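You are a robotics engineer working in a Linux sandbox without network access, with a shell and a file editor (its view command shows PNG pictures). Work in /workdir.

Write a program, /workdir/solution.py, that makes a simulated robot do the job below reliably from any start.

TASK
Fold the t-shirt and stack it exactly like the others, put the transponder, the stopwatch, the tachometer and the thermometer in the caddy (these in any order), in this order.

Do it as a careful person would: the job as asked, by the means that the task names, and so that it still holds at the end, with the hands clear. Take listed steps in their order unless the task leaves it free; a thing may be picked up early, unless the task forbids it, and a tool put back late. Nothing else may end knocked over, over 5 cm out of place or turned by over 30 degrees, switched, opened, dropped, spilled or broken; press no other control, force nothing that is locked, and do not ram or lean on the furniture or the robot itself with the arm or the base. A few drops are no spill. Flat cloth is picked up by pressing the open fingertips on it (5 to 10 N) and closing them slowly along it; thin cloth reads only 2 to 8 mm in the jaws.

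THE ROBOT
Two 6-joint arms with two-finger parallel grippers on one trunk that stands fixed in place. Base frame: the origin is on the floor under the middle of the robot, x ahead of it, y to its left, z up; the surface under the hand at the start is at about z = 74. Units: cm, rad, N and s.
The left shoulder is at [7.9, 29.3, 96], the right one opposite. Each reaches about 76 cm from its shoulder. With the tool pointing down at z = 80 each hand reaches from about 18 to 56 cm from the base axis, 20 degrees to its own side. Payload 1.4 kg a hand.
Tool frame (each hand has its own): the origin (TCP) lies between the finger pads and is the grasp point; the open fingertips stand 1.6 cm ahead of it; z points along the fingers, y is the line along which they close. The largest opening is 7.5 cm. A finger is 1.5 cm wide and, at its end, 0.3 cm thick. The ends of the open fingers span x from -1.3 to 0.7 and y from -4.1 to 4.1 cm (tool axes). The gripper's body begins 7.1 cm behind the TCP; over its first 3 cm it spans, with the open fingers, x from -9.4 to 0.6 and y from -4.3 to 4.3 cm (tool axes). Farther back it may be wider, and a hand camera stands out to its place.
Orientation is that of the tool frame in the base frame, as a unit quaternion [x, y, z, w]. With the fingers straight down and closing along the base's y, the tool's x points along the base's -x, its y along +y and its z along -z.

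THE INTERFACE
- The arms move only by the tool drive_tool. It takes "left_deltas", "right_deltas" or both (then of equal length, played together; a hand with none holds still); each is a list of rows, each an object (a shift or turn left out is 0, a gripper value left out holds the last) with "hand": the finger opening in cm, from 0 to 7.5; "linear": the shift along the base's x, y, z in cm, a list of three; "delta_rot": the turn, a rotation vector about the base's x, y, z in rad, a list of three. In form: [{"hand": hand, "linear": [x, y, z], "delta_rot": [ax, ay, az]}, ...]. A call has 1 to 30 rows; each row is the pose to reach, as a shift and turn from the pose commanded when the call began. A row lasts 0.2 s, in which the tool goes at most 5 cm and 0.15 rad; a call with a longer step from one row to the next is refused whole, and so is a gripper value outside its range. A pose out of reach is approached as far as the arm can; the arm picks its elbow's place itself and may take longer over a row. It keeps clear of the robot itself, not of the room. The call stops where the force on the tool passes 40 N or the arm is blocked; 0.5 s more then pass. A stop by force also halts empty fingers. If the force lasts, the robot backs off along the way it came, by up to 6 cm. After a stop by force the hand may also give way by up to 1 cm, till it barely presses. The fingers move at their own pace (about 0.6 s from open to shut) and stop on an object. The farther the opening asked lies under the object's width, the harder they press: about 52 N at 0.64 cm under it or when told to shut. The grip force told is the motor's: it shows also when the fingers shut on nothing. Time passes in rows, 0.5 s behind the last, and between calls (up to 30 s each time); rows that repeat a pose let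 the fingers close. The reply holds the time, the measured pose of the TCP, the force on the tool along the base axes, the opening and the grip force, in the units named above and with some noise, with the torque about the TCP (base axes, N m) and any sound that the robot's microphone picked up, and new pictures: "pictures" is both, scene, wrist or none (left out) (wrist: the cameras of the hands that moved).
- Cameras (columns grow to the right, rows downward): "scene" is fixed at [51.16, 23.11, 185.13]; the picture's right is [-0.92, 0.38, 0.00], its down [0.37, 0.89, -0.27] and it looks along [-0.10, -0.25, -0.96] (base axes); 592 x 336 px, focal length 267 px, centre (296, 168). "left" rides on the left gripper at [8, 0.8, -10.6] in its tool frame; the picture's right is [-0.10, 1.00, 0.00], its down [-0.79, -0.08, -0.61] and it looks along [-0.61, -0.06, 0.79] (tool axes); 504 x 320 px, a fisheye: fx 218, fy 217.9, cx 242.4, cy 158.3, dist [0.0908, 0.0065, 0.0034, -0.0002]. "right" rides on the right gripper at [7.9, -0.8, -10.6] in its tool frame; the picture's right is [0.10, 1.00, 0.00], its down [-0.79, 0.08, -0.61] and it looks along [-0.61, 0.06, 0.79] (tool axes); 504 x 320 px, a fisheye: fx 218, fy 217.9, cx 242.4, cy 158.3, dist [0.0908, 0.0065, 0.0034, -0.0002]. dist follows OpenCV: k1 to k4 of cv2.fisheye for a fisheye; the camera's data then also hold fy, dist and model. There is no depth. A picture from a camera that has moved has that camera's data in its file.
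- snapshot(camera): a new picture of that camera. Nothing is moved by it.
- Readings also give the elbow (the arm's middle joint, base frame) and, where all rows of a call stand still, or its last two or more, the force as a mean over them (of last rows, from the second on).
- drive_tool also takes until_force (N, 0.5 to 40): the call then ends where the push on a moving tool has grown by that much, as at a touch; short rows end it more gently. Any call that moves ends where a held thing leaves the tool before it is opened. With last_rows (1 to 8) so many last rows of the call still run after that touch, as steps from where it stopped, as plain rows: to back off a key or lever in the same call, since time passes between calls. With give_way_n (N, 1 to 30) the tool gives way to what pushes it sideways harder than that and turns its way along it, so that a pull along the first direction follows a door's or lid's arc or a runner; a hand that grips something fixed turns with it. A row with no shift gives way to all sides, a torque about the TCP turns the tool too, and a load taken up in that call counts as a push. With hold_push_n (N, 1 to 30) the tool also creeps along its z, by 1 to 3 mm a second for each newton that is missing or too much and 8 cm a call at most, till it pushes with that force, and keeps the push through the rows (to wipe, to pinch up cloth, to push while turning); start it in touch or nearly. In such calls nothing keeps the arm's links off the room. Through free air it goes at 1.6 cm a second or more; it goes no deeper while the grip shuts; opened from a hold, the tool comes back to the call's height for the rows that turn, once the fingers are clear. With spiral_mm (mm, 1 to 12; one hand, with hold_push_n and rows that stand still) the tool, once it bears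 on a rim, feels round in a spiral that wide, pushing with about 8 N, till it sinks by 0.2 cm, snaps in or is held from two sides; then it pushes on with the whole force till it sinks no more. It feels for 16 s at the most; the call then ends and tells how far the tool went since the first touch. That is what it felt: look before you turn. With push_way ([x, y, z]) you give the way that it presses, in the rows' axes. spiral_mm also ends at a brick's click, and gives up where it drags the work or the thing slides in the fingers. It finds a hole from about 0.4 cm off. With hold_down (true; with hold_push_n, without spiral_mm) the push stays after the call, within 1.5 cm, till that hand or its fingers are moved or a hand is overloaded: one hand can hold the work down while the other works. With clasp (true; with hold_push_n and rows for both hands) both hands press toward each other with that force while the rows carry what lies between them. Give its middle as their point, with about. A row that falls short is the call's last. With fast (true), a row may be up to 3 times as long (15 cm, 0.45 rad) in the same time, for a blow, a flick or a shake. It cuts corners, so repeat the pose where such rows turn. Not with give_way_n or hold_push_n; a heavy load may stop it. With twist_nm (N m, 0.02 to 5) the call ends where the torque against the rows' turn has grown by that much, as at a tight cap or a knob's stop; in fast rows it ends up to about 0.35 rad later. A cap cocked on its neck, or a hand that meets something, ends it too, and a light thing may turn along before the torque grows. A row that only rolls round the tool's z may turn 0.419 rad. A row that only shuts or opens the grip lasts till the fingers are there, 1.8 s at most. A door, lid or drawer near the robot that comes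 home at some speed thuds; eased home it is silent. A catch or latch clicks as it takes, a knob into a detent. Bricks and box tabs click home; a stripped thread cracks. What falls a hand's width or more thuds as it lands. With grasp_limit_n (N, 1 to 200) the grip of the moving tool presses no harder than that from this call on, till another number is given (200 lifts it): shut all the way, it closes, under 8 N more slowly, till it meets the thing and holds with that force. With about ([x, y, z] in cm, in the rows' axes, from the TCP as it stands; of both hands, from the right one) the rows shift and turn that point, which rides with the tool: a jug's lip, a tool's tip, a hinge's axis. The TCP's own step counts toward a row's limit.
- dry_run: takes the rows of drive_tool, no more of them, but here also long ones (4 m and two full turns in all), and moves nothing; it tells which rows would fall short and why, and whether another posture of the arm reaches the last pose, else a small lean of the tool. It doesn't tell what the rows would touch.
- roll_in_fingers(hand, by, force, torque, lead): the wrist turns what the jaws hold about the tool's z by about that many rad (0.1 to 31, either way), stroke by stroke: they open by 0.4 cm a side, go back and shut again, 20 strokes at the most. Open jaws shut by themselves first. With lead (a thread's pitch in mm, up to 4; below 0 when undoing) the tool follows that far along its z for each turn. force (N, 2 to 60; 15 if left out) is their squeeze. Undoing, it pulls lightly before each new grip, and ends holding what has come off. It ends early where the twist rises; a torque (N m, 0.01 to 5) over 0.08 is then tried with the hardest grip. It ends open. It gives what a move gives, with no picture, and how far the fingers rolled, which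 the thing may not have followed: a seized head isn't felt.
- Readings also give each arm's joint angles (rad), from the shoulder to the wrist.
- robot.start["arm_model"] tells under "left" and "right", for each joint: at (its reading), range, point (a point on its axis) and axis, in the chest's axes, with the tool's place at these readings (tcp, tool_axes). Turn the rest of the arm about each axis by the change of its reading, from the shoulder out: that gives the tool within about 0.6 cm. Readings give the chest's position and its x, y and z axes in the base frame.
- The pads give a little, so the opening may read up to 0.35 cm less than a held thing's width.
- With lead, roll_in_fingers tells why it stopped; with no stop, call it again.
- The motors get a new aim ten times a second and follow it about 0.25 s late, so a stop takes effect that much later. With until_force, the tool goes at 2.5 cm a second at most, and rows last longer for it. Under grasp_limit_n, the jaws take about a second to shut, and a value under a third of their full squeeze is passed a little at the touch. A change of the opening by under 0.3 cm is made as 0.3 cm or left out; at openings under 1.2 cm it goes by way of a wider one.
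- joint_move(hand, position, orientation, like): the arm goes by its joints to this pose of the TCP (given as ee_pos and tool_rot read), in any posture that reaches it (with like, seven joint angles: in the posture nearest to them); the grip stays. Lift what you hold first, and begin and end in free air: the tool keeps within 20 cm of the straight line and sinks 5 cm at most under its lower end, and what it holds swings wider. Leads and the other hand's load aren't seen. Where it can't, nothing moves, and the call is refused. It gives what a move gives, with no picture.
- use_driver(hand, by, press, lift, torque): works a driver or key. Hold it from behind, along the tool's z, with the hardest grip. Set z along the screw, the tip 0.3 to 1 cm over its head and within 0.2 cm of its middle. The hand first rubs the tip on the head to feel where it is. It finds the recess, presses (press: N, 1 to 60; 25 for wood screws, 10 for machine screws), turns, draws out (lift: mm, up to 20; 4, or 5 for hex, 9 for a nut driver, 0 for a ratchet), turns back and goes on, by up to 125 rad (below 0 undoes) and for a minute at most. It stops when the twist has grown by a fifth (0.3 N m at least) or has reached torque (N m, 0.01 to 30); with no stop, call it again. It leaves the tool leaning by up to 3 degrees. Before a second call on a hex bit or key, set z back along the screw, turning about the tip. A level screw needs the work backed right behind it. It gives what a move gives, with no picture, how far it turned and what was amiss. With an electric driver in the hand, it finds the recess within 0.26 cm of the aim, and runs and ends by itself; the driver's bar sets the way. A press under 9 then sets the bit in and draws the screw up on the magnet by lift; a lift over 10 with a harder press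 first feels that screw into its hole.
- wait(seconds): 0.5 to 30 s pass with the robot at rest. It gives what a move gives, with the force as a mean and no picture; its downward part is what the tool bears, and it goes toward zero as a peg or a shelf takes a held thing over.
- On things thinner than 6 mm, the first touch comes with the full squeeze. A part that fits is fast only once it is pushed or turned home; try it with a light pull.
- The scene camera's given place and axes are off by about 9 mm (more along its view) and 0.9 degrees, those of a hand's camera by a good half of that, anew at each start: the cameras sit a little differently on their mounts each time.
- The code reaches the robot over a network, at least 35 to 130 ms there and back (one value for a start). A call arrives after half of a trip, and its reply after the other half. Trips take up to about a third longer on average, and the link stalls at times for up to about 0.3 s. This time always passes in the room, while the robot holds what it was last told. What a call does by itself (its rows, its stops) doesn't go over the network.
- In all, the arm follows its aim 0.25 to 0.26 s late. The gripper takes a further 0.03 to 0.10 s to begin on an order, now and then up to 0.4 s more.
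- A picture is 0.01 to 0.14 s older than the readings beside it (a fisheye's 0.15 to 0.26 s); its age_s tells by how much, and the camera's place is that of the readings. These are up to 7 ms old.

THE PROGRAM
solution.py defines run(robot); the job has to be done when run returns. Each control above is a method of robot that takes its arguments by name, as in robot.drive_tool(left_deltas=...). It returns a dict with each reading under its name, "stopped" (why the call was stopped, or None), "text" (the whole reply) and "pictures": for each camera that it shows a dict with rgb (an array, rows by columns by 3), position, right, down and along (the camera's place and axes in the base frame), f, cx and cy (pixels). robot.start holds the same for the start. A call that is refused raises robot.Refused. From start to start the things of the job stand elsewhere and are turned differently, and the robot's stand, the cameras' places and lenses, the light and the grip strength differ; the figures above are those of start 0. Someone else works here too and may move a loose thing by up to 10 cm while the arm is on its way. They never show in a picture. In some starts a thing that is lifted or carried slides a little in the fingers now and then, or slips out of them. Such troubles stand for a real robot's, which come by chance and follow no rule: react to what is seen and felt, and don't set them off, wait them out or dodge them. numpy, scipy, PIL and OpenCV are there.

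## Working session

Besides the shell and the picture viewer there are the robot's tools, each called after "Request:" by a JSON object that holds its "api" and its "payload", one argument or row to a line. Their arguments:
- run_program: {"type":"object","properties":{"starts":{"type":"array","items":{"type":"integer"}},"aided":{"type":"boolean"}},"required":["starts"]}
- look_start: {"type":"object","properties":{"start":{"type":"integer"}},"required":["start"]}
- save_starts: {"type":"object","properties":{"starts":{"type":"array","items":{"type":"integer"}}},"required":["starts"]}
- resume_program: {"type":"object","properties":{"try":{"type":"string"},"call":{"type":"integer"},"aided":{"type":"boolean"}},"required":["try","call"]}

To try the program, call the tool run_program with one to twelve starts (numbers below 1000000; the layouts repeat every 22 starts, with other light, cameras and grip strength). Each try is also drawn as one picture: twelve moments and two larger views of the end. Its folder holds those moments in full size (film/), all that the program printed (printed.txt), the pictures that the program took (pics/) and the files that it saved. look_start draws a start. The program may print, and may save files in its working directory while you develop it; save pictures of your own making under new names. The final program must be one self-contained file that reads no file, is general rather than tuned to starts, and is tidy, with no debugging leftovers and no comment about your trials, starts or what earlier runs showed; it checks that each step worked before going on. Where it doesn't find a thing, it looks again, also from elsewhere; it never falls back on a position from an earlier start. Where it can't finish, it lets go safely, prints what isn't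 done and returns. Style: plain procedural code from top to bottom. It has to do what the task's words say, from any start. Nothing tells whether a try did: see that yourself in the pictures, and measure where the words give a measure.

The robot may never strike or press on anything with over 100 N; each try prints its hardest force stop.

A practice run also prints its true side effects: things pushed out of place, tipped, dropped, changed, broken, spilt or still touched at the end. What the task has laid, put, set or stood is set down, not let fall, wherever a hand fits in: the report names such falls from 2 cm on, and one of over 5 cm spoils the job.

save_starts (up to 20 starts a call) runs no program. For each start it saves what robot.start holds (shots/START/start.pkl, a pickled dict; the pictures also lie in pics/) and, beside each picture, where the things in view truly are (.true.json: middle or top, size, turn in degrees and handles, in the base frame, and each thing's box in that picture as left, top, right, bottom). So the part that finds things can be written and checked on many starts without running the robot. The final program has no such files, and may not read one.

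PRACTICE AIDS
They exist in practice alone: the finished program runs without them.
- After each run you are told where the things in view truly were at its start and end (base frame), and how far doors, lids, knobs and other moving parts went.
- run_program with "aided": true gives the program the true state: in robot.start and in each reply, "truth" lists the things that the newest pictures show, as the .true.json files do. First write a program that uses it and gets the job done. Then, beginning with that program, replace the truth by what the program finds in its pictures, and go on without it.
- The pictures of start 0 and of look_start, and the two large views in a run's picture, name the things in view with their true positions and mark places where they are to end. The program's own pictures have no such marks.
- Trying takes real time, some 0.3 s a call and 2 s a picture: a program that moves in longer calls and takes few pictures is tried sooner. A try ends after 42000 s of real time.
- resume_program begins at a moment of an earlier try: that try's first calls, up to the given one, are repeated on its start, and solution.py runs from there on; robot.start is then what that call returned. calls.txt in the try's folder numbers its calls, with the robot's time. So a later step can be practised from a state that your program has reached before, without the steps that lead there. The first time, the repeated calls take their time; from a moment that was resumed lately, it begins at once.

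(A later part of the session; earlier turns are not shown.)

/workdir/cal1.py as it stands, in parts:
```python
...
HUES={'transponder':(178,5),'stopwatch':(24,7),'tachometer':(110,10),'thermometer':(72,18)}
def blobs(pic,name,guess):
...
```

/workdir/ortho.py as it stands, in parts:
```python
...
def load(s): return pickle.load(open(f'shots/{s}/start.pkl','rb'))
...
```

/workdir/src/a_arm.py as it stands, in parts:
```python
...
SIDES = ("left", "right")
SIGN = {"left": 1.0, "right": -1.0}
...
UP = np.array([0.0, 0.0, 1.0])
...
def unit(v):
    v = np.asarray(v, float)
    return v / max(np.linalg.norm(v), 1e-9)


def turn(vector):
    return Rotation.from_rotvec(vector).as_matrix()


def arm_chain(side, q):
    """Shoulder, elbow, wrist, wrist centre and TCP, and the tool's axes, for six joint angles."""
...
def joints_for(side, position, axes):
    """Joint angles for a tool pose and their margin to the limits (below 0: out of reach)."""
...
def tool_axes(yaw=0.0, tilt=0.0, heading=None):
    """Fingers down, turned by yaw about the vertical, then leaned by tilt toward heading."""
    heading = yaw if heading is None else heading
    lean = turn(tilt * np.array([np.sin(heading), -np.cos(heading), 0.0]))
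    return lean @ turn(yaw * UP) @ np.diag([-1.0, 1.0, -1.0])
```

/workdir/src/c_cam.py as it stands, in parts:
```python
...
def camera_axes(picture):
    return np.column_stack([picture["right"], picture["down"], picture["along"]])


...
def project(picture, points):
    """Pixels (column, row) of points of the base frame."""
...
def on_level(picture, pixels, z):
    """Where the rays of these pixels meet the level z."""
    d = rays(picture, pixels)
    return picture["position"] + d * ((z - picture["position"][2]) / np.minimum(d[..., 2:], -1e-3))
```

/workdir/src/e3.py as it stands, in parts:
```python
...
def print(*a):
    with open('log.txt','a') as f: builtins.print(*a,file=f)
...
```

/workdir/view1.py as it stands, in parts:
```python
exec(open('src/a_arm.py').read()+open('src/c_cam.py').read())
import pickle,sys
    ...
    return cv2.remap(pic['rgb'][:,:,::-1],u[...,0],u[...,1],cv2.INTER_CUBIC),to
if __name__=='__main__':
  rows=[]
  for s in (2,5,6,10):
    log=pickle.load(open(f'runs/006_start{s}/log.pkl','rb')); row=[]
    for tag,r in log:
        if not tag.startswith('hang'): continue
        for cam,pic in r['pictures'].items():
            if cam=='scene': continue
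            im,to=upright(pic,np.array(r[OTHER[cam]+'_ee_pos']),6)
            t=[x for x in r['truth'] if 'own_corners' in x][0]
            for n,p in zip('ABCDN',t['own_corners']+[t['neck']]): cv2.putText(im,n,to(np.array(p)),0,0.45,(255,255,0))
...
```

View /workdir/v/s.png

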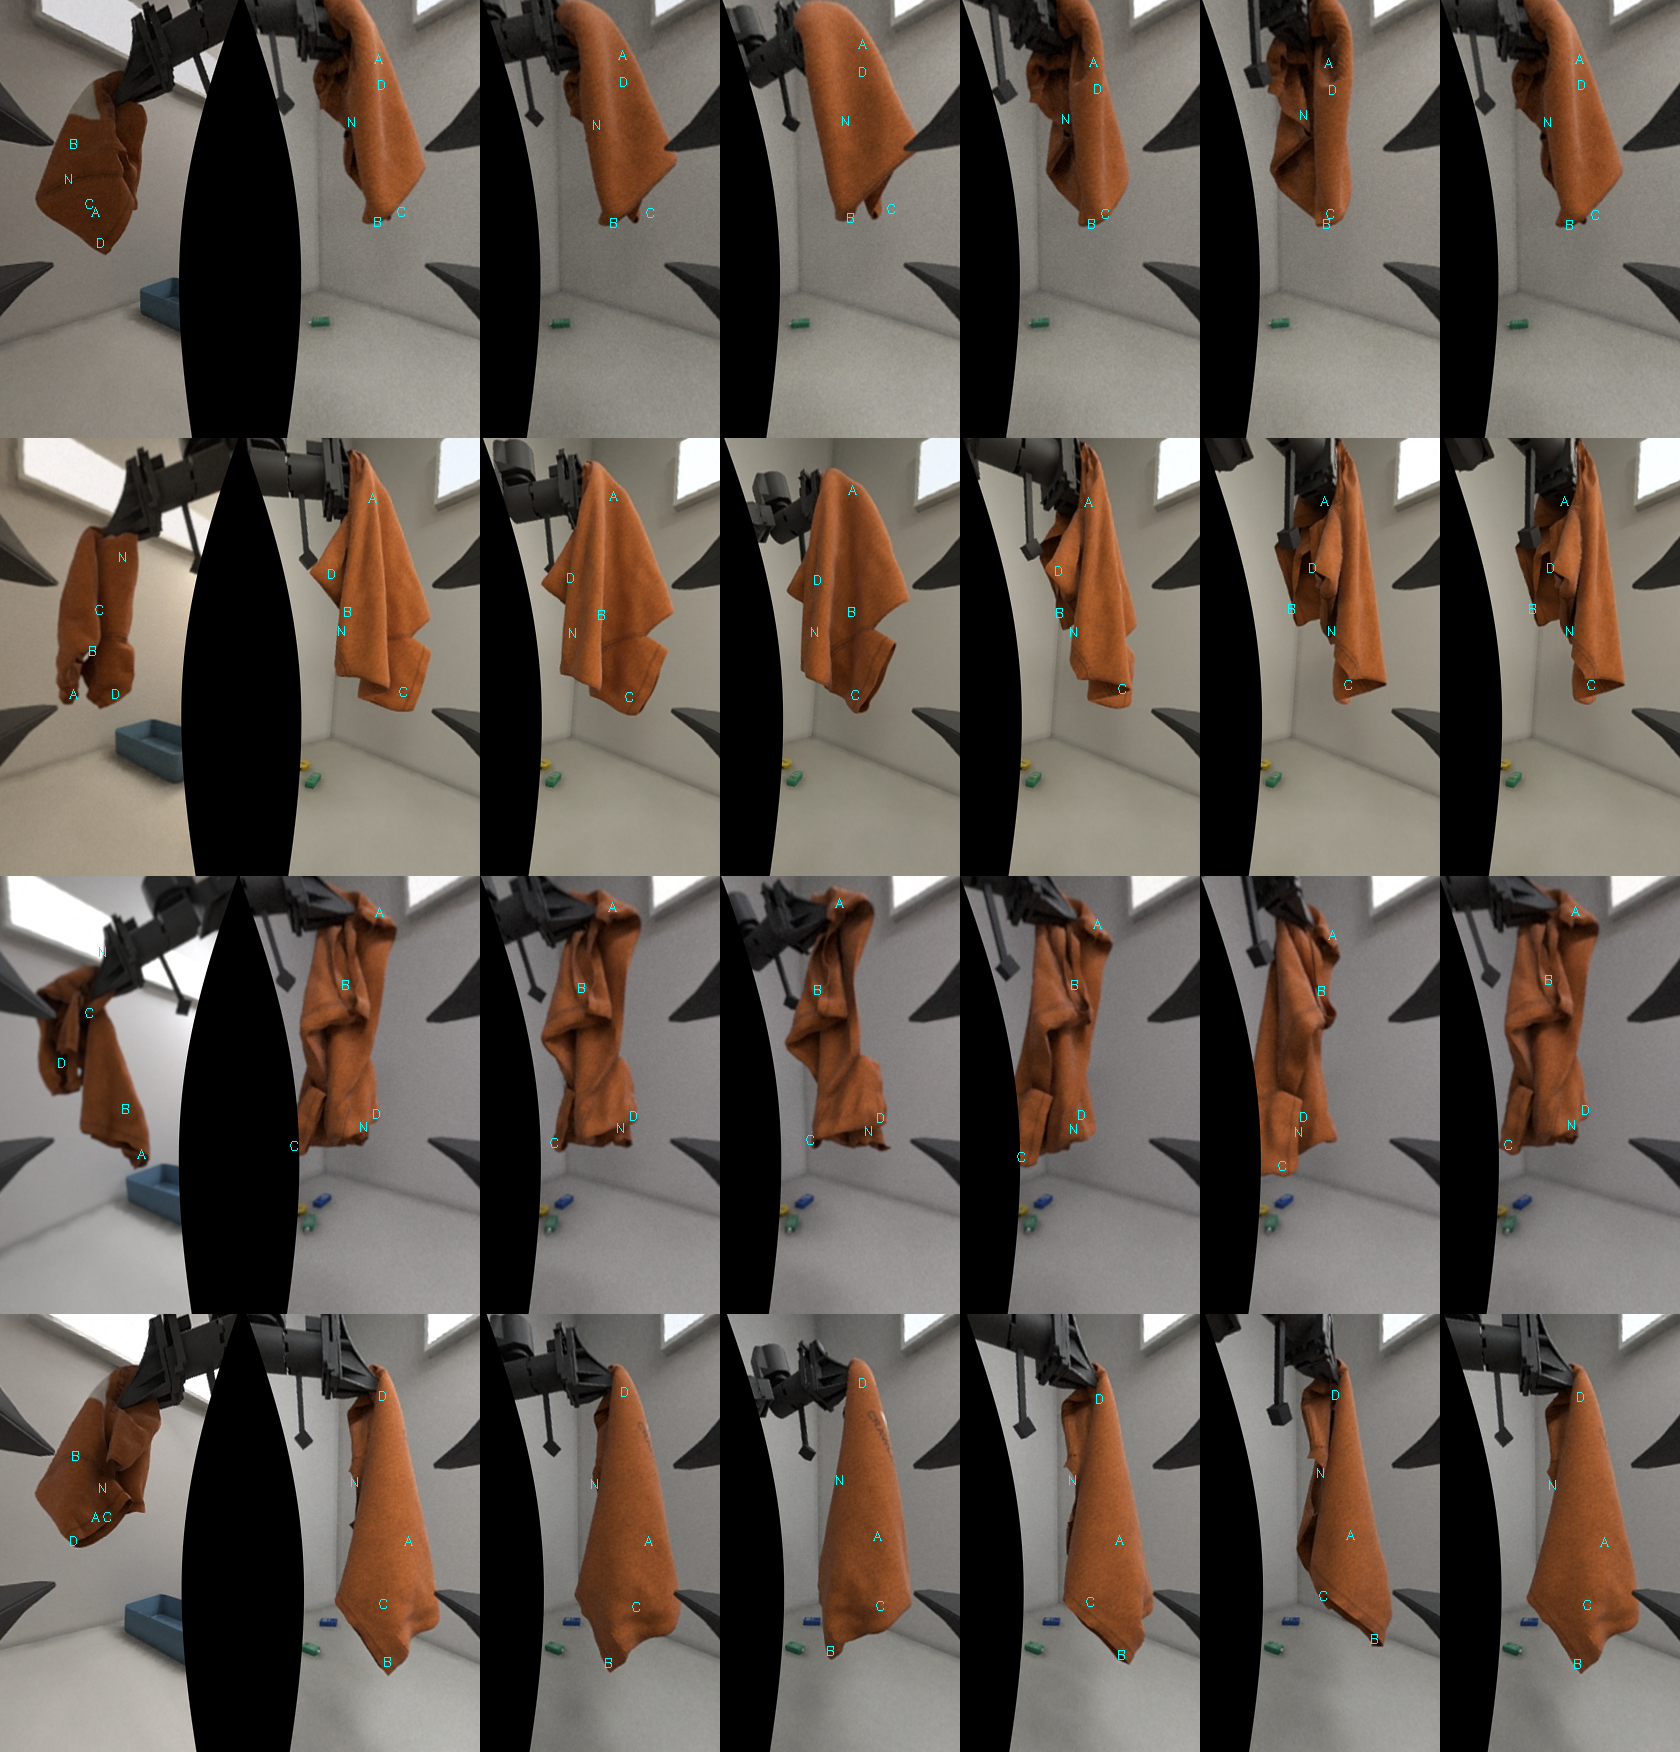

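```bash
cd /workdir; cat > view2.py <<'E'
from view1 import *
def top(pic,z=75,k=7,x0=12,x1=82,y0=-30,y1=40):
    Y,X=np.meshgrid(np.arange(y1,y0,-1/k),np.arange(x1,x0,-1/k))
    u=project(pic,np.stack([X,Y,0*X+z],-1)).astype('f4')
    return cv2.remap(pic['rgb'][:,:,::-1],u[...,0],u[...,1],cv2.INTER_CUBIC),lambda p:(int((y1-p[1])*k),int((x1-p[0])*k))
if __name__=='__main__':
  rows=[]
  for s in (2,5,6,10):
    log=pickle.load(open(f'runs/006_start{s}/log.pkl','rb')); row=[]
    for tag,r in log:
        if tag!='end': continue
        for cam,pic in r['pictures'].items():
            im,to=top(pic,k=6)
            t=[x for x in r['truth'] if 'own_corners' in x][0]
            for n,p in zip('ABCDN',t['own_corners']+[t['neck']]): cv2.putText(im,n,to(np.array(p)),0,0.45,(255,255,0))
            row.append(im)
    rows.append(np.vstack(row))
  cv2.imwrite('v/s.png',np.hstack(rows))
E
python3 view2.py
```

```text
(no output)
```

View /workdir/v/s.png

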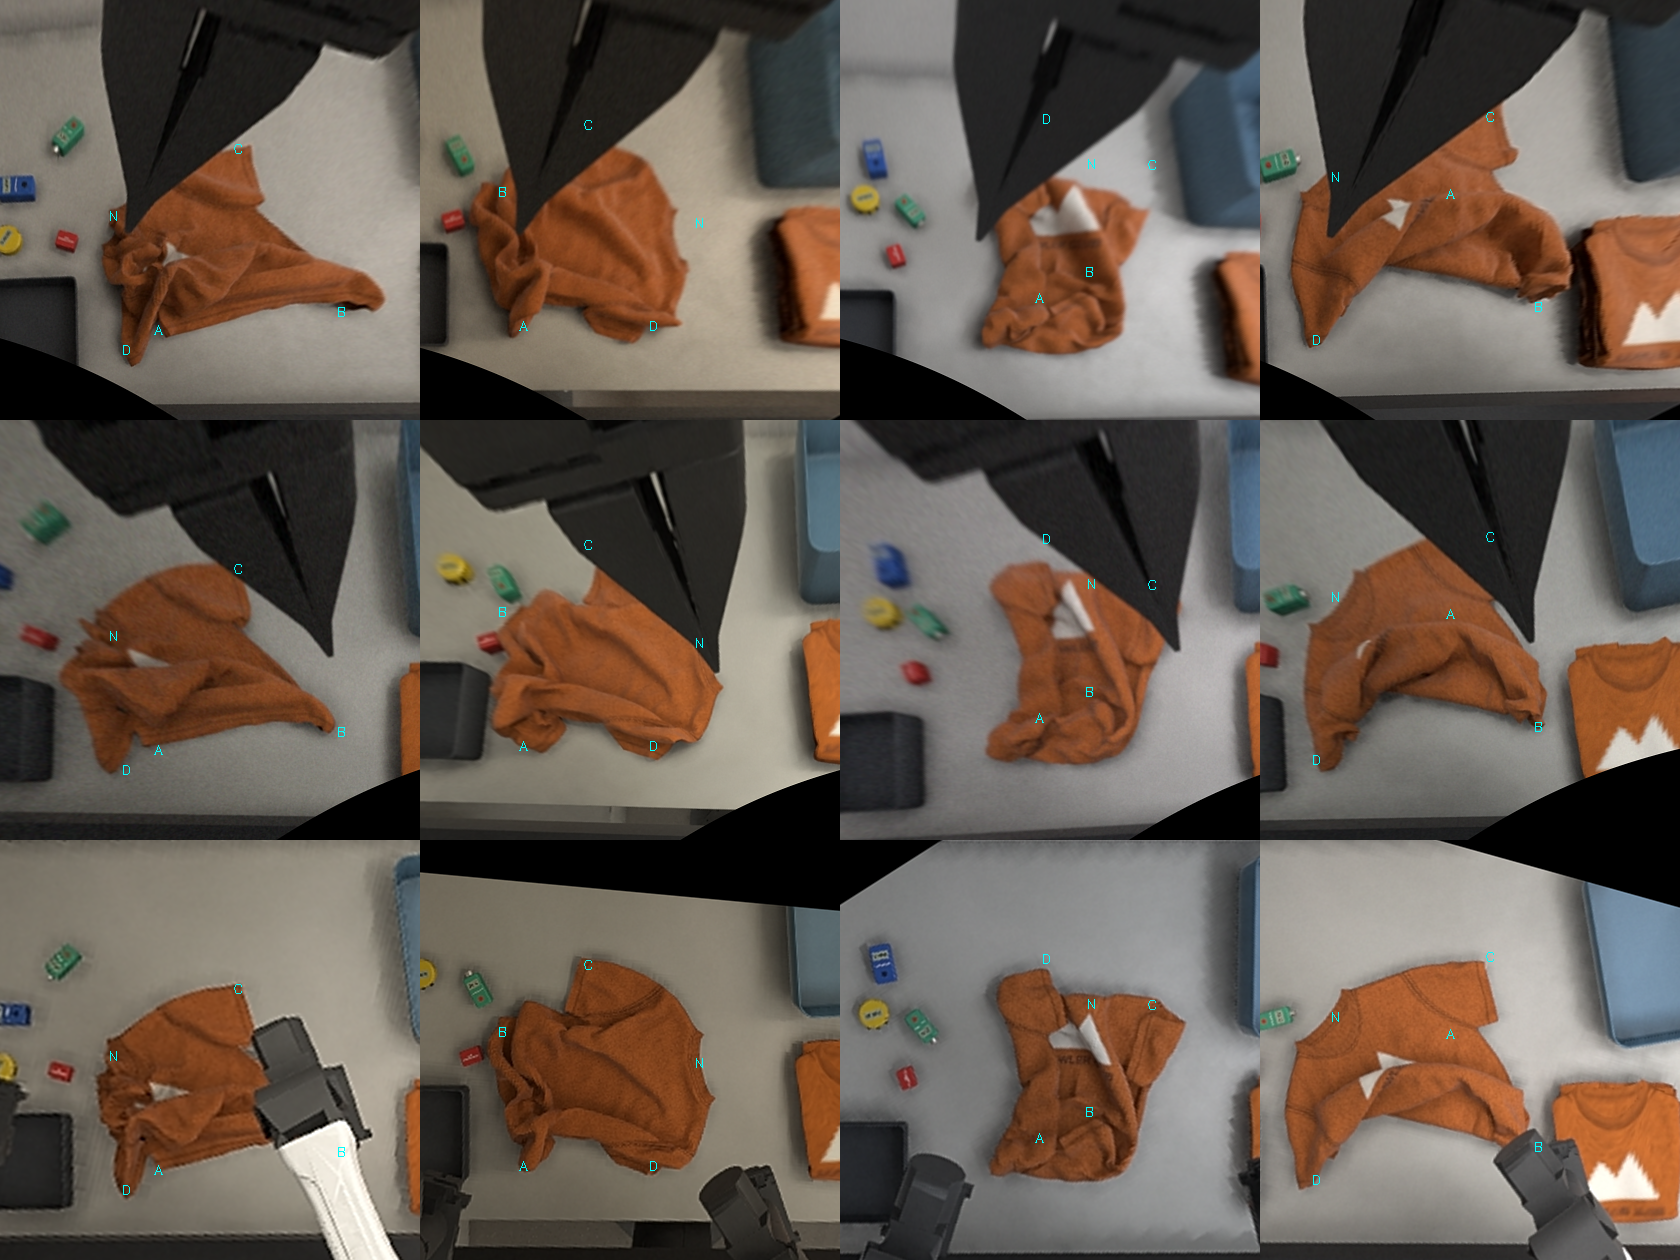

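```bash
cd /workdir; cat > cal2.py <<'E'
exec(open('cal1.py').read().split('for s in range')[0])
def moved_camera(picture, fix):
    axes = turn(fix[3:]) @ camera_axes(picture)
    return dict(picture, position=picture["position"] + fix[:3], right=axes[:, 0], down=axes[:, 1], along=axes[:, 2])
def tip_pixel(pic,p,R):
    tip=project(pic,p+R@[-0.3,0,1.6]); way=unit(tip-project(pic,p+R@[-3,0,-6]))
    a,b=np.meshgrid(np.arange(-25,20,0.25),np.arange(-16,16,0.25))
    g=(tip+a[...,None]*way+b[...,None]*[-way[1],way[0]]).astype('f4')
    im=cv2.remap(pic['rgb'],g[...,0],g[...,1],cv2.INTER_CUBIC); v=im.max(2)
    lo,hi=np.percentile(v,[8,85]); dark=v<lo+0.6*(hi-lo)
    l,n=ndimage.label(dark); k=np.argmax(np.bincount(l[:,:20].ravel())[1:])+1
    m=l==k; end=a[m].max(); sel=m&(a>end-1.5)
    u=tip+end*way+b[sel].mean()*np.array([-way[1],way[0]])
    im=im[:,:,::-1].copy(); cv2.circle(im,(int((end+25)*4),int((b[sel].mean()+16)*4)),2,(0,0,255),-1); cv2.circle(im,(100,64),2,(0,255,0),-1)
    return u,im
rows=[]
for s in range(1,7):
    log=pickle.load(open(f'runs/005_start{s}/log.pkl','rb'))
    T={x['name']:x for x in json.load(open(f'shots/{s}/pics/000_scene.true.json'))['things']}
    P=[];U=[];row=[]
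    for tag,r in log:
        if tag!='tip': continue
        pic=r['pictures']['scene']
        for side in SIDES:
            p=np.array(r[side+'_ee_pos']); R=Rotation.from_quat(r[side+'_tool_rot']).as_matrix()
            u,im=tip_pixel(pic,p,R); P.append(p+R@[-0.3,0,1.6]); U.append(u); row.append(im)
    rows.append(np.vstack(row))
    f=lambda x:np.r_[(project(moved_camera(pic,x),P)-U).ravel()/1.2,x[:3]/0.9,x[3:]/0.016]
    x=optimize.least_squares(f,np.zeros(6)).x; c=moved_camera(pic,x)
    print(s,'res',(f(x)[:8]*1.2).round(1),'items',[(on_level(c,blobs(pic,n,project(pic,T[n]['centre'])),74.9)-T[n]['centre'])[:2].round(1).tolist() for n in ('transponder','stopwatch')])
    for side in SIDES:
        r=log[1][1]; pic=r['pictures'][side]; p=np.array(r[side+'_ee_pos']); R=Rotation.from_quat(r[side+'_tool_rot']).as_matrix()
        u,im=tip_pixel(pic,p,R); print('      ',side,((pic['position']-p)@R).round(2),(pic['along']@R).round(3),project(pic,p+R@[-0.3,0,1.6]),u)
cv2.imwrite('v/s.png',np.hstack(rows))
E
python3 cal2.py
```

```text
1 res [-0.9  1.1 -0.2  0.8 -1.1 -1.8  2.  -0. ] items [[-0.4, 0.2], [-0.3, 0.2]]
       left [  7.92   0.75 -10.58] [-0.61 -0.06  0.79] [243.15 144.89] [242.01 129.68]
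       right [  7.99  -0.8  -10.61] [-0.61  0.06  0.79] [241.92 145.06] [238.86 132.18]
2 res [ 2.9 -2.8 -3.   0.8  2.3 -0.6 -2.4  2.8] items [[-1.1, -0.5], [-1.1, -0.5]]
       left [  7.93   0.77 -10.59] [-0.61 -0.06  0.79] [243.03 144.33] [243.02 133.57]
       right [  7.95  -0.81 -10.62] [-0.61  0.06  0.79] [242.24 144.44] [238.55 130.78]
3 res [-5.   3.8 10.6 -3.9 -4.4 -0.  -1.5  0.1] items [[-0.8, -0.4], [-0.6, -1.2]]
       left [  7.95   0.76 -10.57] [-0.61 -0.06  0.79] [243.4  144.68] [244.47 141.64]
       right [  7.94  -0.81 -10.63] [-0.61  0.06  0.79] [242.83 144.46] [239.81 135.58]
4 res [ 1.9 -2.7 -1.2  1.4 -0.7 -0.8 -0.2  2.2] items [[-0.3, -0.5], [-0.5, -0.6]]
       left [  7.92   0.78 -10.61] [-0.61 -0.06  0.79] [242.73 144.43] [239.76 124.79]
       right [  7.93  -0.78 -10.61] [-0.61  0.06  0.79] [242.06 144.41] [249.15 130.69]
5 res [-0.8 -1.  -0.   1.5  2.  -1.2 -1.   0.7] items [[0.4, -0.5], [0.5, -0.6]]
       left [  7.97   0.77 -10.57] [-0.61 -0.06  0.79] [243.21 145.2 ] [244.67 131.13]
       right [  7.95  -0.79 -10.63] [-0.61  0.06  0.79] [242.3  144.73] [235.3  136.92]
6 res [-0.1  0.2  1.1 -0.9  0.1  3.2 -1.1 -2.2] items [[1.5, 0.5], [1.8, 0.4]]
       left [  7.9    0.76 -10.59] [-0.61 -0.06  0.79] [243.4  144.52] [241.03 131.11]
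       right [  7.92  -0.8  -10.59] [-0.61  0.06  0.79] [242.39 144.58] [240.95 135.76]
```

View /workdir/v/s.png

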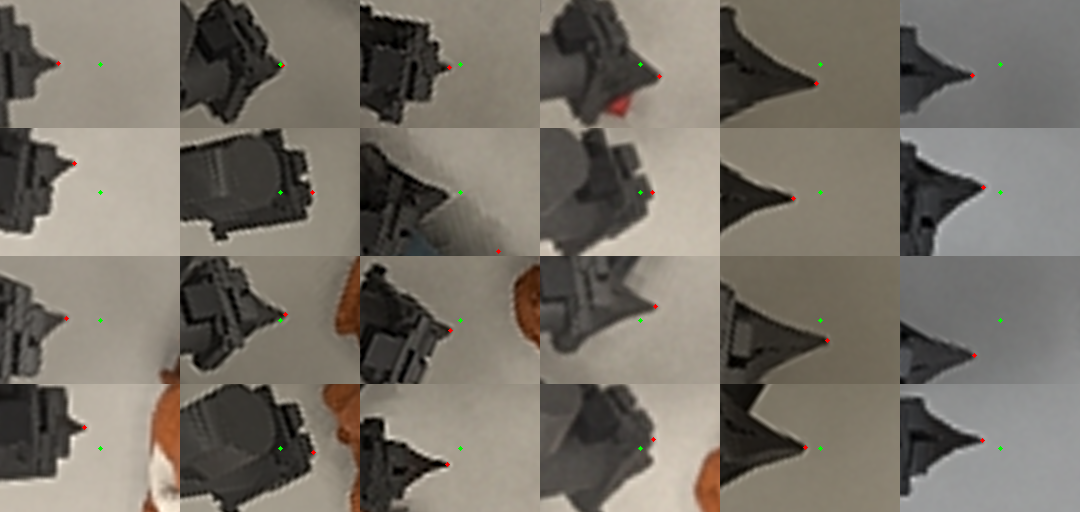

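```bash
cd /workdir; cat >> src/c_cam.py <<'E'

def sample(image, pixels):
    pixels = np.asarray(pixels, np.float32)
    return cv2.remap(image, pixels[..., 0], pixels[..., 1], cv2.INTER_LINEAR)


def moved_camera(picture, fix):
    """The picture with its camera shifted by fix[:3] and turned by fix[3:]."""
    axes = turn(fix[3:]) @ camera_axes(picture)
    return dict(picture, position=picture["position"] + fix[:3],
                right=axes[:, 0], down=axes[:, 1], along=axes[:, 2])


def plate_outline(picture, plate):
    """Points along the mounting plate's outline as this camera sees it, and their outward normals."""
    back, front, half, bottom, top = plate
    corners = np.array([[back, -half], [front, -half], [front, half], [back, half], [back, -half]])
    points, normals = [], []
    for a, b, count in zip(corners, corners[1:], (50, 100, 50, 50)):
        normal = np.cross(unit([*(b - a), 0]), UP)
        z = bottom if (picture["position"][:2] - a) @ normal[:2] > 0 else top
        points += [[*(a + (b - a) * t), z] for t in np.linspace(0.03, 0.97, count)]
        normals += [normal] * count
    return np.array(points), np.array(normals)


def plate_edges(picture, plate):
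    """Where the outline of the robot's dark mounting plate really lies in a scene picture."""
    points, normals = plate_outline(picture, plate)
    pixels = project(picture, points)
    along = project(picture, points + np.cross(UP, normals)) - pixels
    outward = np.column_stack([-along[:, 1], along[:, 0]]) / np.linalg.norm(along, axis=1)[:, None]
    bright = np.log(cv2.GaussianBlur(picture["rgb"].mean(2).astype(np.float32), (0, 0), 0.7) + 10)
    offsets = np.arange(-30, 30.1, 0.25)
    profile = sample(bright, pixels[:, None] + offsets[:, None] * outward[:, None])
    inner, outer = np.roll(profile, 5, 1), np.roll(profile, -5, 1)
    shade = np.median(profile[:, :20][profile[:, :20] > 2])
    step = np.where(np.abs(np.roll(profile, 10, 1) - shade) < 0.6, outer - inner, 0)
    step[:, :10] = step[:, -10:] = 0
    reward = np.minimum(ndimage.maximum_filter1d(step, 7, axis=1), 0.3)
    swirl = (pixels - pixels.mean(0))[:, ::-1] * [-1, 1]
    shifts = np.stack(np.meshgrid(np.arange(-22, 23), np.arange(-22, 23)), -1).reshape(-1, 2)
    each, best = np.arange(len(points)), (-np.inf, None)
    for angle in np.arange(-0.04, 0.041, 0.008):
        slots = np.clip((shifts @ outward.T + angle * (swirl * outward).sum(1) + 30) * 4, 0, 240).astype(int)
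        scores = reward[each, slots].sum(1) - 0.004 * (shifts ** 2).sum(1)
        if scores.max() > best[0]:
            best = scores.max(), slots[scores.argmax()]
    slots = np.where(np.abs(np.arange(241) - best[1][:, None]) <= 12, step, 0).argmax(1)
    seen = step[each, slots] > 0.15
    return seen, (pixels + offsets[slots, None] * outward)[seen], outward[seen]

E
cat > cal3.py <<'E'
exec(open('cal1.py').read().split('for s in range')[0])
import time
plate=np.array([-10,16,42.5,86,89.])
D=[]
for s in range(40):
    pic=pickle.load(open(f'shots/{s}/start.pkl','rb'))['pictures']['scene']
    T={x['name']:x for x in json.load(open(f'shots/{s}/pics/000_scene.true.json'))['things']}
    P=[];U=[]
    for n in HUES:
        if n in T and 'box' in T[n]:
            b=np.array(T[n]['box'],float); c=(b[:2]+b[2:])/2; u=blobs(pic,n,c)
            if u is not None and np.linalg.norm(u-c)<1.3: P.append(T[n]['centre']);U.append(u)
    D.append((pic,np.array(P).reshape(-1,3),np.array(U).reshape(-1,2)))
def fit(pic,e,plate,P=None,U=None):
    pts=plate_outline(pic,plate)[0][e[0]]
    def f(x):
        c=moved_camera(pic,x); r=((project(c,pts)-e[1])*e[2]).sum(1)
        r=r/np.sqrt(1+(r/0.8)**2)/0.8
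        return np.r_[r,x[:3]/0.6,x[3:]/0.01,[] if P is None else (project(c,P)-U).ravel()/0.5]
    o=optimize.least_squares(f,np.zeros(6),x_scale=[1,1,1,.01,.01,.01]) if False else None
    g=lambda x:np.r_[((project(moved_camera(pic,x),pts)-e[1])*e[2]).sum(1),x[:3]/0.6,x[3:]/0.01]
    x=optimize.least_squares(g,np.zeros(6)).x
    o=optimize.least_squares(f,x); return o.x,o.fun
for it in range(3):
    t=time.time(); Ed=[plate_edges(d[0],plate) for d in D]; print((time.time()-t)/40)
    F=lambda pl:np.concatenate([fit(d[0],e,pl,d[1],d[2])[1] for d,e in zip(D,Ed)])
    for k in range(3):
        r=F(plate); J=np.column_stack([(F(plate+0.1*v)-r)/0.1 for v in np.eye(5)])
        plate=plate-np.linalg.lstsq(J,r,rcond=None)[0]
    print(plate,(r**2).mean())
errs=[]
for s,(d,e) in enumerate(zip(D,Ed)):
    if len(d[1]):
        x,_=fit(d[0],e,plate); err=(on_level(moved_camera(d[0],x),d[2],74.9)-d[1]).mean(0)[:2]; errs.append(err)
        print(s,e[0].sum(),err.round(1),end=' | ')
print(np.std(errs,0),np.mean(errs,0))
E
python3 cal3.py
```

```text
0.0531945526599884
[-9.77 16.27 42.64 85.76 88.03] 0.7025396608247241
0.05534223914146423
[-9.63 16.6  42.89 85.85 87.59] 0.6542037926496832
0.056186366081237796
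[-9.38 16.88 43.   85.67 87.36] 0.5827115536257904
0 160 [-1.4  0.2] | 1 136 [-1.4 -4. ] | 2 142 [0.6 0.3] | 3 177 [-2.1 -0.2] | 4 186 [-1.1  0.4] | 5 130 [-2.8 -0.6] | 6 142 [-2.1  0. ] | 7 190 [-0.3  0.4] | 8 188 [-0.6  0.1] | 9 120 [-2.8 -1.9] | 10 150 [-1.5  4.3] | 11 193 [-0.5 -0. ] | 12 172 [-1.2 -0.2] | 13 128 [-1.2  0.4] | 14 128 [0.8 1.5] | 15 164 [ 0.2 -0.5] | 16 169 [-2.4 -0.1] | 17 164 [-1.   0.2] | 18 137 [0.5 5.1] | 19 132 [0.5 6.8] | 20 201 [-0.9 -0. ] | 21 160 [-0.4  0.1] | 22 195 [-0.8  0.5] | 23 161 [-2.   0.2] | 24 190 [-0.3  0.5] | 25 117 [0.1 1. ] | 26 136 [-1.6 -0. ] | 27 182 [-4.2  0.2] | 28 151 [0.8 0.8] | 29 143 [ 1.7 10. ] | 30 190 [-1.   0.4] | 31 173 [-1.1 -4.2] | 32 100 [0.3 0.4] | 33 186 [-1.   0.1] | 34 178 [-2.2  0.1] | 35 191 [-1.2 -0.1] | 36 184 [-1.3  0.3] | 37 193 [-0.5  0.1] | 38 165 [-0.7  5.4] | 39 168 [-3.8 -0.1] | [1.22 2.47] [-1.   0.7]
```

```bash
cd /workdir; cat > cal4.py <<'E'
exec(open('cal3.py').read().split('for it in range')[0])
plate=np.array([-9.4,16.9,43,85.7,87.4]); ims=[]
for s in (1,3,5,14,19,22):
    pic,P,U=D[s]; e=plate_edges(pic,plate); im=(255*(pic['rgb'][:,:,::-1]/255.)**0.55).astype('u1').copy()
    for u in e[1]: cv2.circle(im,tuple(np.round(u).astype(int)),1,(0,0,255),-1)
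    ims.append(im)
cv2.imwrite('v/s.png',np.vstack([np.hstack(ims[:3]),np.hstack(ims[3:])]))
E
python3 cal4.py
```

```text
(no output)
```

View /workdir/v/s.png

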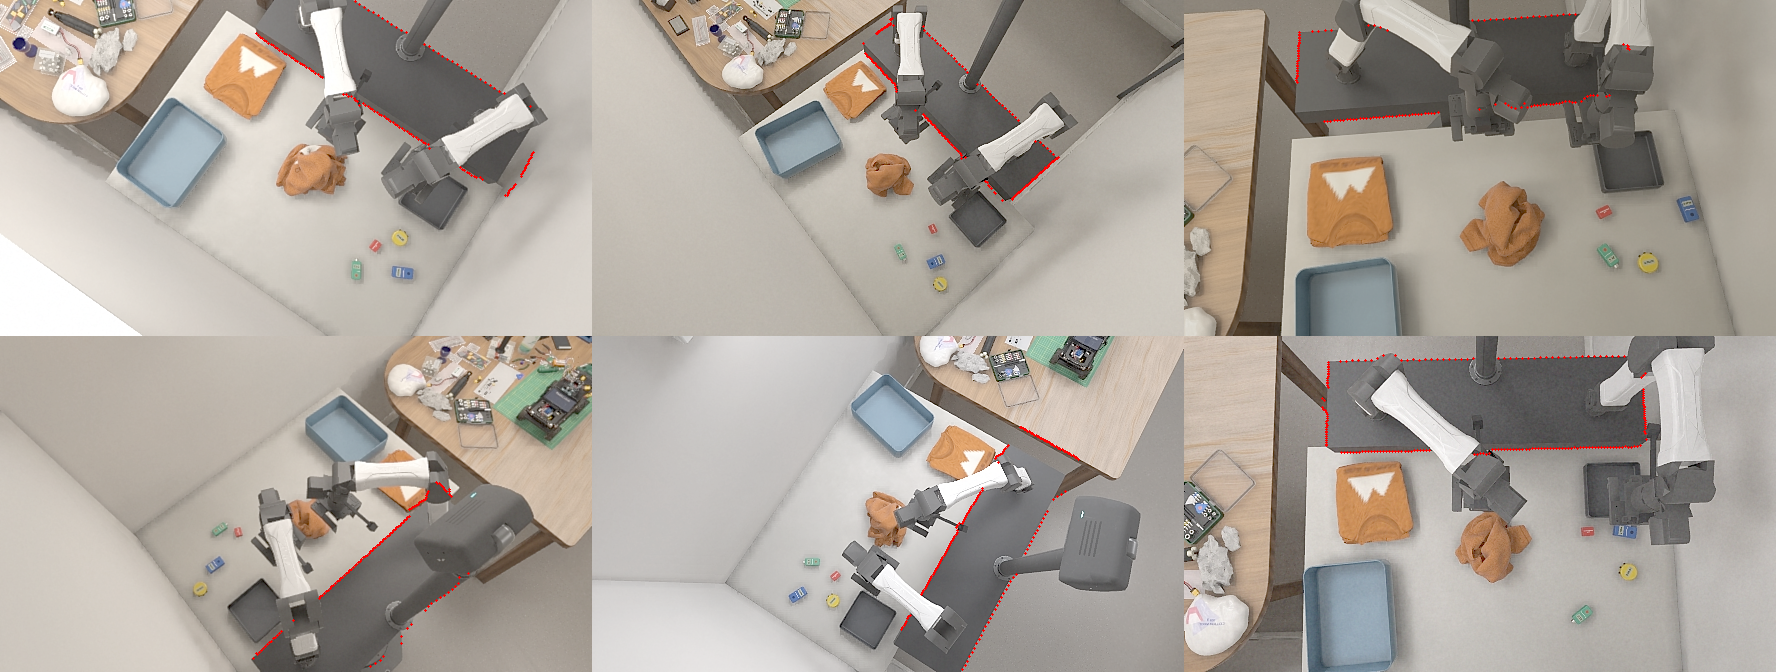

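```bash
cd /workdir; python3 - <<'E'
s=open('src/c_cam.py').read()
s=s.replace("""np.abs(np.roll(profile, 10, 1) - shade) < 0.6, outer""","""np.abs(np.roll(profile, 8, 1) - shade + 0.15) < 0.45, outer""")
s=s.replace("0.004 * (shifts ** 2).sum(1)","2500 * (shifts ** 2).sum(1) / picture[\"f\"] ** 2")
open('src/c_cam.py','w').write(s)
E
sed -i 's/^plate=np.array.*/plate=np.array([-8.5,18,42.5,81,89.])/' cal3.py; python3 cal3.py
```

```text
0.05634534955024719
[-8.14 17.63 42.52 81.   89.29] 0.5539324098144781
0.049892652034759524
[-8.47 17.53 42.68 81.57 88.87] 0.5231033674754804
0.05201461911201477
[-8.43 17.45 42.78 83.12 88.57] 0.4394770074564968
0 124 [-0.   0.3] | 1 125 [-0.   0.4] | 2 123 [1.8 1. ] | 3 152 [-0.1 -0.1] | 4 140 [0.3 0.7] | 5 102 [-1.1 -1.2] | 6 122 [-0.4  0.5] | 7 146 [1.1 1.1] | 8 130 [0.5 0.1] | 9 99 [-0.9 -1.9] | 10 136 [-0.1  3.7] | 11 191 [0.6 0. ] | 12 125 [-0.3  0.1] | 13 118 [-0.   0.7] | 14 129 [1.6 0.6] | 15 137 [ 1.  -0.6] | 16 127 [-0.8  0.1] | 17 136 [-2.7  0.9] | 18 123 [1.2 4.7] | 19 130 [1.3 6.5] | 20 161 [0.2 0.2] | 21 124 [1. 0.] | 22 124 [-0.3 -1.3] | 23 148 [-0.1  0.4] | 24 115 [1.  1.3] | 25 105 [1.  1.8] | 26 114 [-0.3  0.6] | 27 155 [-3.7 -2. ] | 28 101 [1.8 1.5] | 29 108 [1.3 1.4] | 30 153 [0.3 0.8] | 31 159 [ 0.3 -0. ] | 32 103 [1.1 0.7] | 33 151 [0.5 0.1] | 34 128 [-0.8  0.4] | 35 149 [ 0.2 -0.4] | 36 138 [0.1 0.5] | 37 153 [0.7 0.1] | 38 133 [0.5 4.6] | 39 135 [-2.7  0.2] | [1.16 1.62] [0.12 0.71]
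```

```bash
cd /workdir; python3 - <<'E'
s=open('src/c_cam.py').read()
s=s[:s.index('def plate_outline')]
s+='''# ---------------------------------------------------------------- colours

# name: hue, hue tolerance (OpenCV units), least saturation
COLOURS = {"transponder": (177, 6, 110), "stopwatch": (25, 6, 110), "tachometer": (111, 9, 120),
           "thermometer": (74, 20, 60), "cloth": (10.5, 6.5, 125), "basket": (103, 10, 60)}
INSTRUMENTS = ("transponder", "stopwatch", "tachometer", "thermometer")


def balanced(picture):
    """The picture's colours scaled so that its large grey surfaces are a neutral 160."""
    rgb = picture["rgb"].astype(np.float32)
    some = rgb[::4, ::4].reshape(-1, 3)
    grey = some[some.min(1) > 0.6 * some.max(1)]
    grey = grey[grey.sum(1) >= np.median(grey.sum(1))]
    return rgb * np.float32(160 / np.maximum(np.median(grey, 0), 1))


def colour_mask(rgb, name):
    hue, tolerance, saturation = COLOURS[name]
    hsv = cv2.cvtColor(rgb, cv2.COLOR_RGB2HSV)
    return ((np.abs((hsv[..., 0] / 2 - hue + 90) % 180 - 90) <= tolerance)
            & (hsv[..., 1] * 255 > saturation) & (hsv[..., 1] * hsv[..., 2] > 20))


def disc(radius):
    size = 2 * int(round(radius)) + 1
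    return cv2.getStructuringElement(cv2.MORPH_ELLIPSE, (size, size))


def morph(mask, operation, radius):
    return cv2.morphologyEx(mask.astype(np.uint8), operation, disc(radius)) > 0


def patches(mask, least=1):
    """The connected parts of a mask, largest first."""
    count, labels, stats, _ = cv2.connectedComponentsWithStats(mask.astype(np.uint8))
    order = sorted(range(1, count), key=lambda i: -stats[i, cv2.CC_STAT_AREA])
    return [labels == i for i in order[:12] if stats[i, cv2.CC_STAT_AREA] >= least]


def pixels_of(mask):
    return np.argwhere(mask)[:, ::-1].astype(np.float32)


def hull_centre(points):
    moments = cv2.moments(cv2.convexHull(np.asarray(points, np.float32)))
    if moments["m00"] < 1e-6:
        return np.mean(points, 0)
    return np.array([moments["m10"], moments["m01"]]) / moments["m00"]

'''
open('src/c_cam.py','w').write(s)
E
cat > cal5.py <<'E'
exec(open('src/a_arm.py').read()+open('src/c_cam.py').read())
import pickle,json
np.set_printoptions(suppress=True,precision=2,linewidth=170)
def mark(pic,name,p):
    rgb=balanced(pic); g=project(pic,p)
    if name=='print':
        o=colour_mask(rgb,'cloth'); m=ndimage.binary_fill_holes(o)&~o
    else: m=morph(colour_mask(rgb,name),cv2.MORPH_CLOSE,1)
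    dark=morph(morph(cv2.blur(rgb,(3,3)).max(2)<62,cv2.MORPH_OPEN,2),cv2.MORPH_DILATE,6) if 'dist' in pic else np.zeros(m.shape,bool)
    dark[:2]=dark[-2:]=dark[:,:2]=dark[:,-2:]=True
    for q in patches(m,15):
        c=pixels_of(q).mean(0) if name=='print' else hull_centre(pixels_of(q))
        if np.linalg.norm(c-g)<35:
            if (q&dark).any(): return None
            c=project(pic,[*hull_centre(on_level(pic,pixels_of(q),p[2])[:,:2]),p[2]])
            return c
def tip(pic):
    v=cv2.GaussianBlur(balanced(pic).max(2),(0,0),1)[105:185,200:285]
    m=patches(v<np.median(v[-8:,30:55])*0.5+0.5*110)[0]; u=pixels_of(m); return u[u[:,1]<u[:,1].min()+2].mean(0)+[200,105]
for s in range(1,7):
    log=pickle.load(open(f'runs/005_start{s}/log.pkl','rb'))
    T={x['name']:x for x in json.load(open(f'shots/{s}/pics/000_scene.true.json'))['things'][::-1]}
    L={n:np.array(T[n]['centre']) for n in INSTRUMENTS}; L['print']=np.array(T['folded club t-shirt']['centre'])+[-6,0,1]
    names=list(L); L0=np.array([L[n] for n in names]); obs=[]
    for i,(tag,r) in enumerate(log):
        for cam,pic in r['pictures'].items():
            if cam=='scene' and i!=7: continue
            o=[(k,mark(pic,n,L[n])) for k,n in enumerate(names)]; o=[(k,u) for k,u in o if u is not None]
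            if not o: continue
            q=None
            if cam!='scene':
                p=np.array(r[cam+'_ee_pos']); R=Rotation.from_quat(r[cam+'_tool_rot']).as_matrix(); q=(p,R,joints_for(cam,p,R)[0])
            obs.append((cam,pic,q,[k for k,u in o],np.array([u for k,u in o])))
    tips={c:tip(log[1][1]['pictures'][c]) for c in SIDES}
    for model in ('tool','joint'):
        def true_pose(cam,q,x):
            if model=='joint':
                c,R=arm_chain(cam,q[2]+x[:6]); return c[-1],R
            return q[0]+x[:3]*10,q[1]@turn(x[3:6])
        def wrist(cam,pic,q,x):
            p,R=true_pose(cam,q,x); A=R@turn(x[9:12])@q[1].T@camera_axes(pic)
            return dict(pic,position=p+R@((pic['position']-q[0])@q[1]+x[6:9]),right=A[:,0],down=A[:,1],along=A[:,2]),p,R
        def f(x):
            Lx=L0+np.c_[x[30:40].reshape(5,2),np.zeros(5)]; out=[]; done=set(); pri=[]
            for cam,pic,q,k,u in obs:
                if cam=='scene': out.append((project(moved_camera(pic,x[:6]),Lx[k])-u).ravel()/0.5); continue
                xa=x[6:18] if cam=='left' else x[18:30]; c,p,R=wrist(cam,pic,q,xa)
                out.append((project(c,Lx[k])-u).ravel()/1.5)
                if cam not in done:
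                    done.add(cam); pri+=[(project(c,p+R@[0.6,0,1.6])-tips[cam])/1.5,xa[:6]/0.04,xa[6:9]/0.35,xa[9:]/0.006]
            f.n=sum(len(o) for o in out)
            return np.concatenate(out+pri+[x[:3]/0.8,x[3:6]/0.012])
        o=optimize.least_squares(f,np.zeros(40),loss='soft_l1'); x=o.x
        print(s,model,'n',f.n,'cost',round(o.cost,1),'landmark err',x[30:34],'print',x[38:40],'L',np.degrees(x[6:12]).round(1),'R',np.degrees(x[18:24]).round(1))
        if model=='joint':
            for cam,xa in (('left',x[6:18]),('right',x[18:30])):
                print('      ',cam,[(true_pose(cam,(0,0,joints_for(cam,p,R)[0]),xa)[0]-p).round(1).tolist() for p,R in ((np.array([30,SIGN[cam]*20,76.]),tool_axes()),(np.array([45,SIGN[cam]*10,76.]),tool_axes()),(np.array([65,SIGN[cam]*14,88.]),tool_axes(-SIGN[cam]*0.26,1.13)))])
E
python3 cal5.py
```

```text
1 tool n 76 cost 64.5 landmark err [0.31 0.35 0.19 0.36] print [1.78 0.33] L [-0.5  1.2  0.8 -1.2 -0.3  3. ] R [-0.1 -1.1  1.4  1.1  0.4  1.3]
1 joint n 76 cost 44.6 landmark err [-0.58  0.19 -0.49  0.41] print [-0.91  0.97] L [-0.9 -0.1 -0.6  1.8  1.8  4. ] R [-1.6 -3.7  6.  -0.6  0.6  1.3]
       left [[-0.3, 0.5, 0.3], [-0.5, 0.3, 0.3], [-0.2, -0.1, -0.1]]
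       right [[-2.7, -1.3, 0.3], [-1.4, -1.6, 0.7], [-1.8, -1.9, -0.3]]
2 tool n 86 cost 77.8 landmark err [-0.96  0.03 -1.49 -0.04] print [2.34 0.04] L [-4.9  3.1  0.4 -2.6 -0.9  1.5] R [ 4.5 -1.6  4.5  2.7  0.6 -3.4]
2 joint n 86 cost 62.4 landmark err [-0.56 -0.96 -0.47 -1.02] print [ 0.68 -0.04] L [-3.5  0.7 -1.4  1.9  3.9  1.2] R [-0.5 -0.1 -0.5  2.2 -1.7 -1.8]
       left [[-0.2, -0.3, 0.1], [-0.9, -1.1, 0.0], [-0.6, -2.4, -0.3]]
       right [[-0.3, -1.0, 0.3], [-0.2, -1.2, 0.4], [-0.0, -1.2, -0.3]]
3 tool n 86 cost 106.3 landmark err [-0.24  0.46 -0.23  0.82] print [1.6  0.08] L [-1.3  1.1  1.   3.3  1.7 -2.5] R [ 0.8 -1.7  4.5  2.3  0.9 -1.5]
3 joint n 86 cost 83.6 landmark err [-2.   -0.45 -1.94 -0.48] print [-0.35 -0.27] L [-0.1 -0.4  0.7  2.8 -1.7 -1. ] R [-0.7  0.1 -0.2  3.9 -0.4 -1.3]
       left [[-1.7, -0.1, 0.3], [-1.6, 0.0, 0.3], [-1.2, -0.4, -1.1]]
       right [[-1.3, -1.0, 0.3], [-1.1, -1.3, 0.3], [-0.6, -1.2, -1.3]]
4 tool n 70 cost 56.6 landmark err [1.81 1.63 0.94 1.62] print [ 1.21 -0.02] L [-1.   1.8  1.7 -0.6  1.5 -2.5] R [ 0.9 -1.2 -1.5  2.8 -2.3 -0.3]
4 joint n 70 cost 45.0 landmark err [-0.67  0.48 -0.85  0.59] print [-0.66  0.8 ] L [-0.7  0.4 -1.2  4.3  0.5 -1.3] R [ 0.2 -1.7  4.1 -1.5 -1.9  0.3]
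       left [[-1.0, 0.1, 0.4], [-1.2, 0.1, 0.5], [-0.7, -0.5, -1.0]]
       right [[-1.6, -1.1, -0.3], [-0.9, -0.9, -0.3], [-1.3, -0.7, -0.7]]
5 tool n 80 cost 61.4 landmark err [-0.8  -0.14 -0.82 -0.55] print [1.03 0.64] L [-1.7 -0.7 -2.3  2.1 -0.4  0.7] R [ 2.   0.6 -3.3 -1.4 -1.9 -1.8]
5 joint n 80 cost 41.8 landmark err [ 0.32 -0.79  0.29 -1.07] print [ 2.37 -0.22] L [-0.7  0.6  0.2 -2.  -0.8 -0.2] R [-0.1  1.  -1.7 -1.9 -0.3 -2. ]
       left [[0.2, -0.7, -0.4], [0.1, -0.9, -0.6], [0.0, -1.0, -0.1]]
       right [[1.7, 0.3, -0.2], [1.4, 0.3, -0.3], [1.2, -0.1, 0.9]]
6 tool n 82 cost 50.7 landmark err [-1.    0.07 -0.81 -0.03] print [0.35 0.53] L [ 3.6  0.4 -2.   1.8 -5.4  2.7] R [-3.4 -0.4  0.5 -1.  -1.   2.5]
6 joint n 82 cost 43.4 landmark err [ 2.33 -0.22  2.86 -0.36] print [1.13 0.4 ] L [-1.3 -1.4  0.2 -5.8  1.   1.2] R [-3.  -1.1  1.  -1.5  1.3  1.5]
       left [[2.5, -1.2, 0.3], [2.2, -1.8, 0.7], [1.0, -1.4, 3.4]]
       right [[0.6, -0.7, 0.2], [1.2, -1.5, 0.4], [0.7, -2.6, 0.9]]
```

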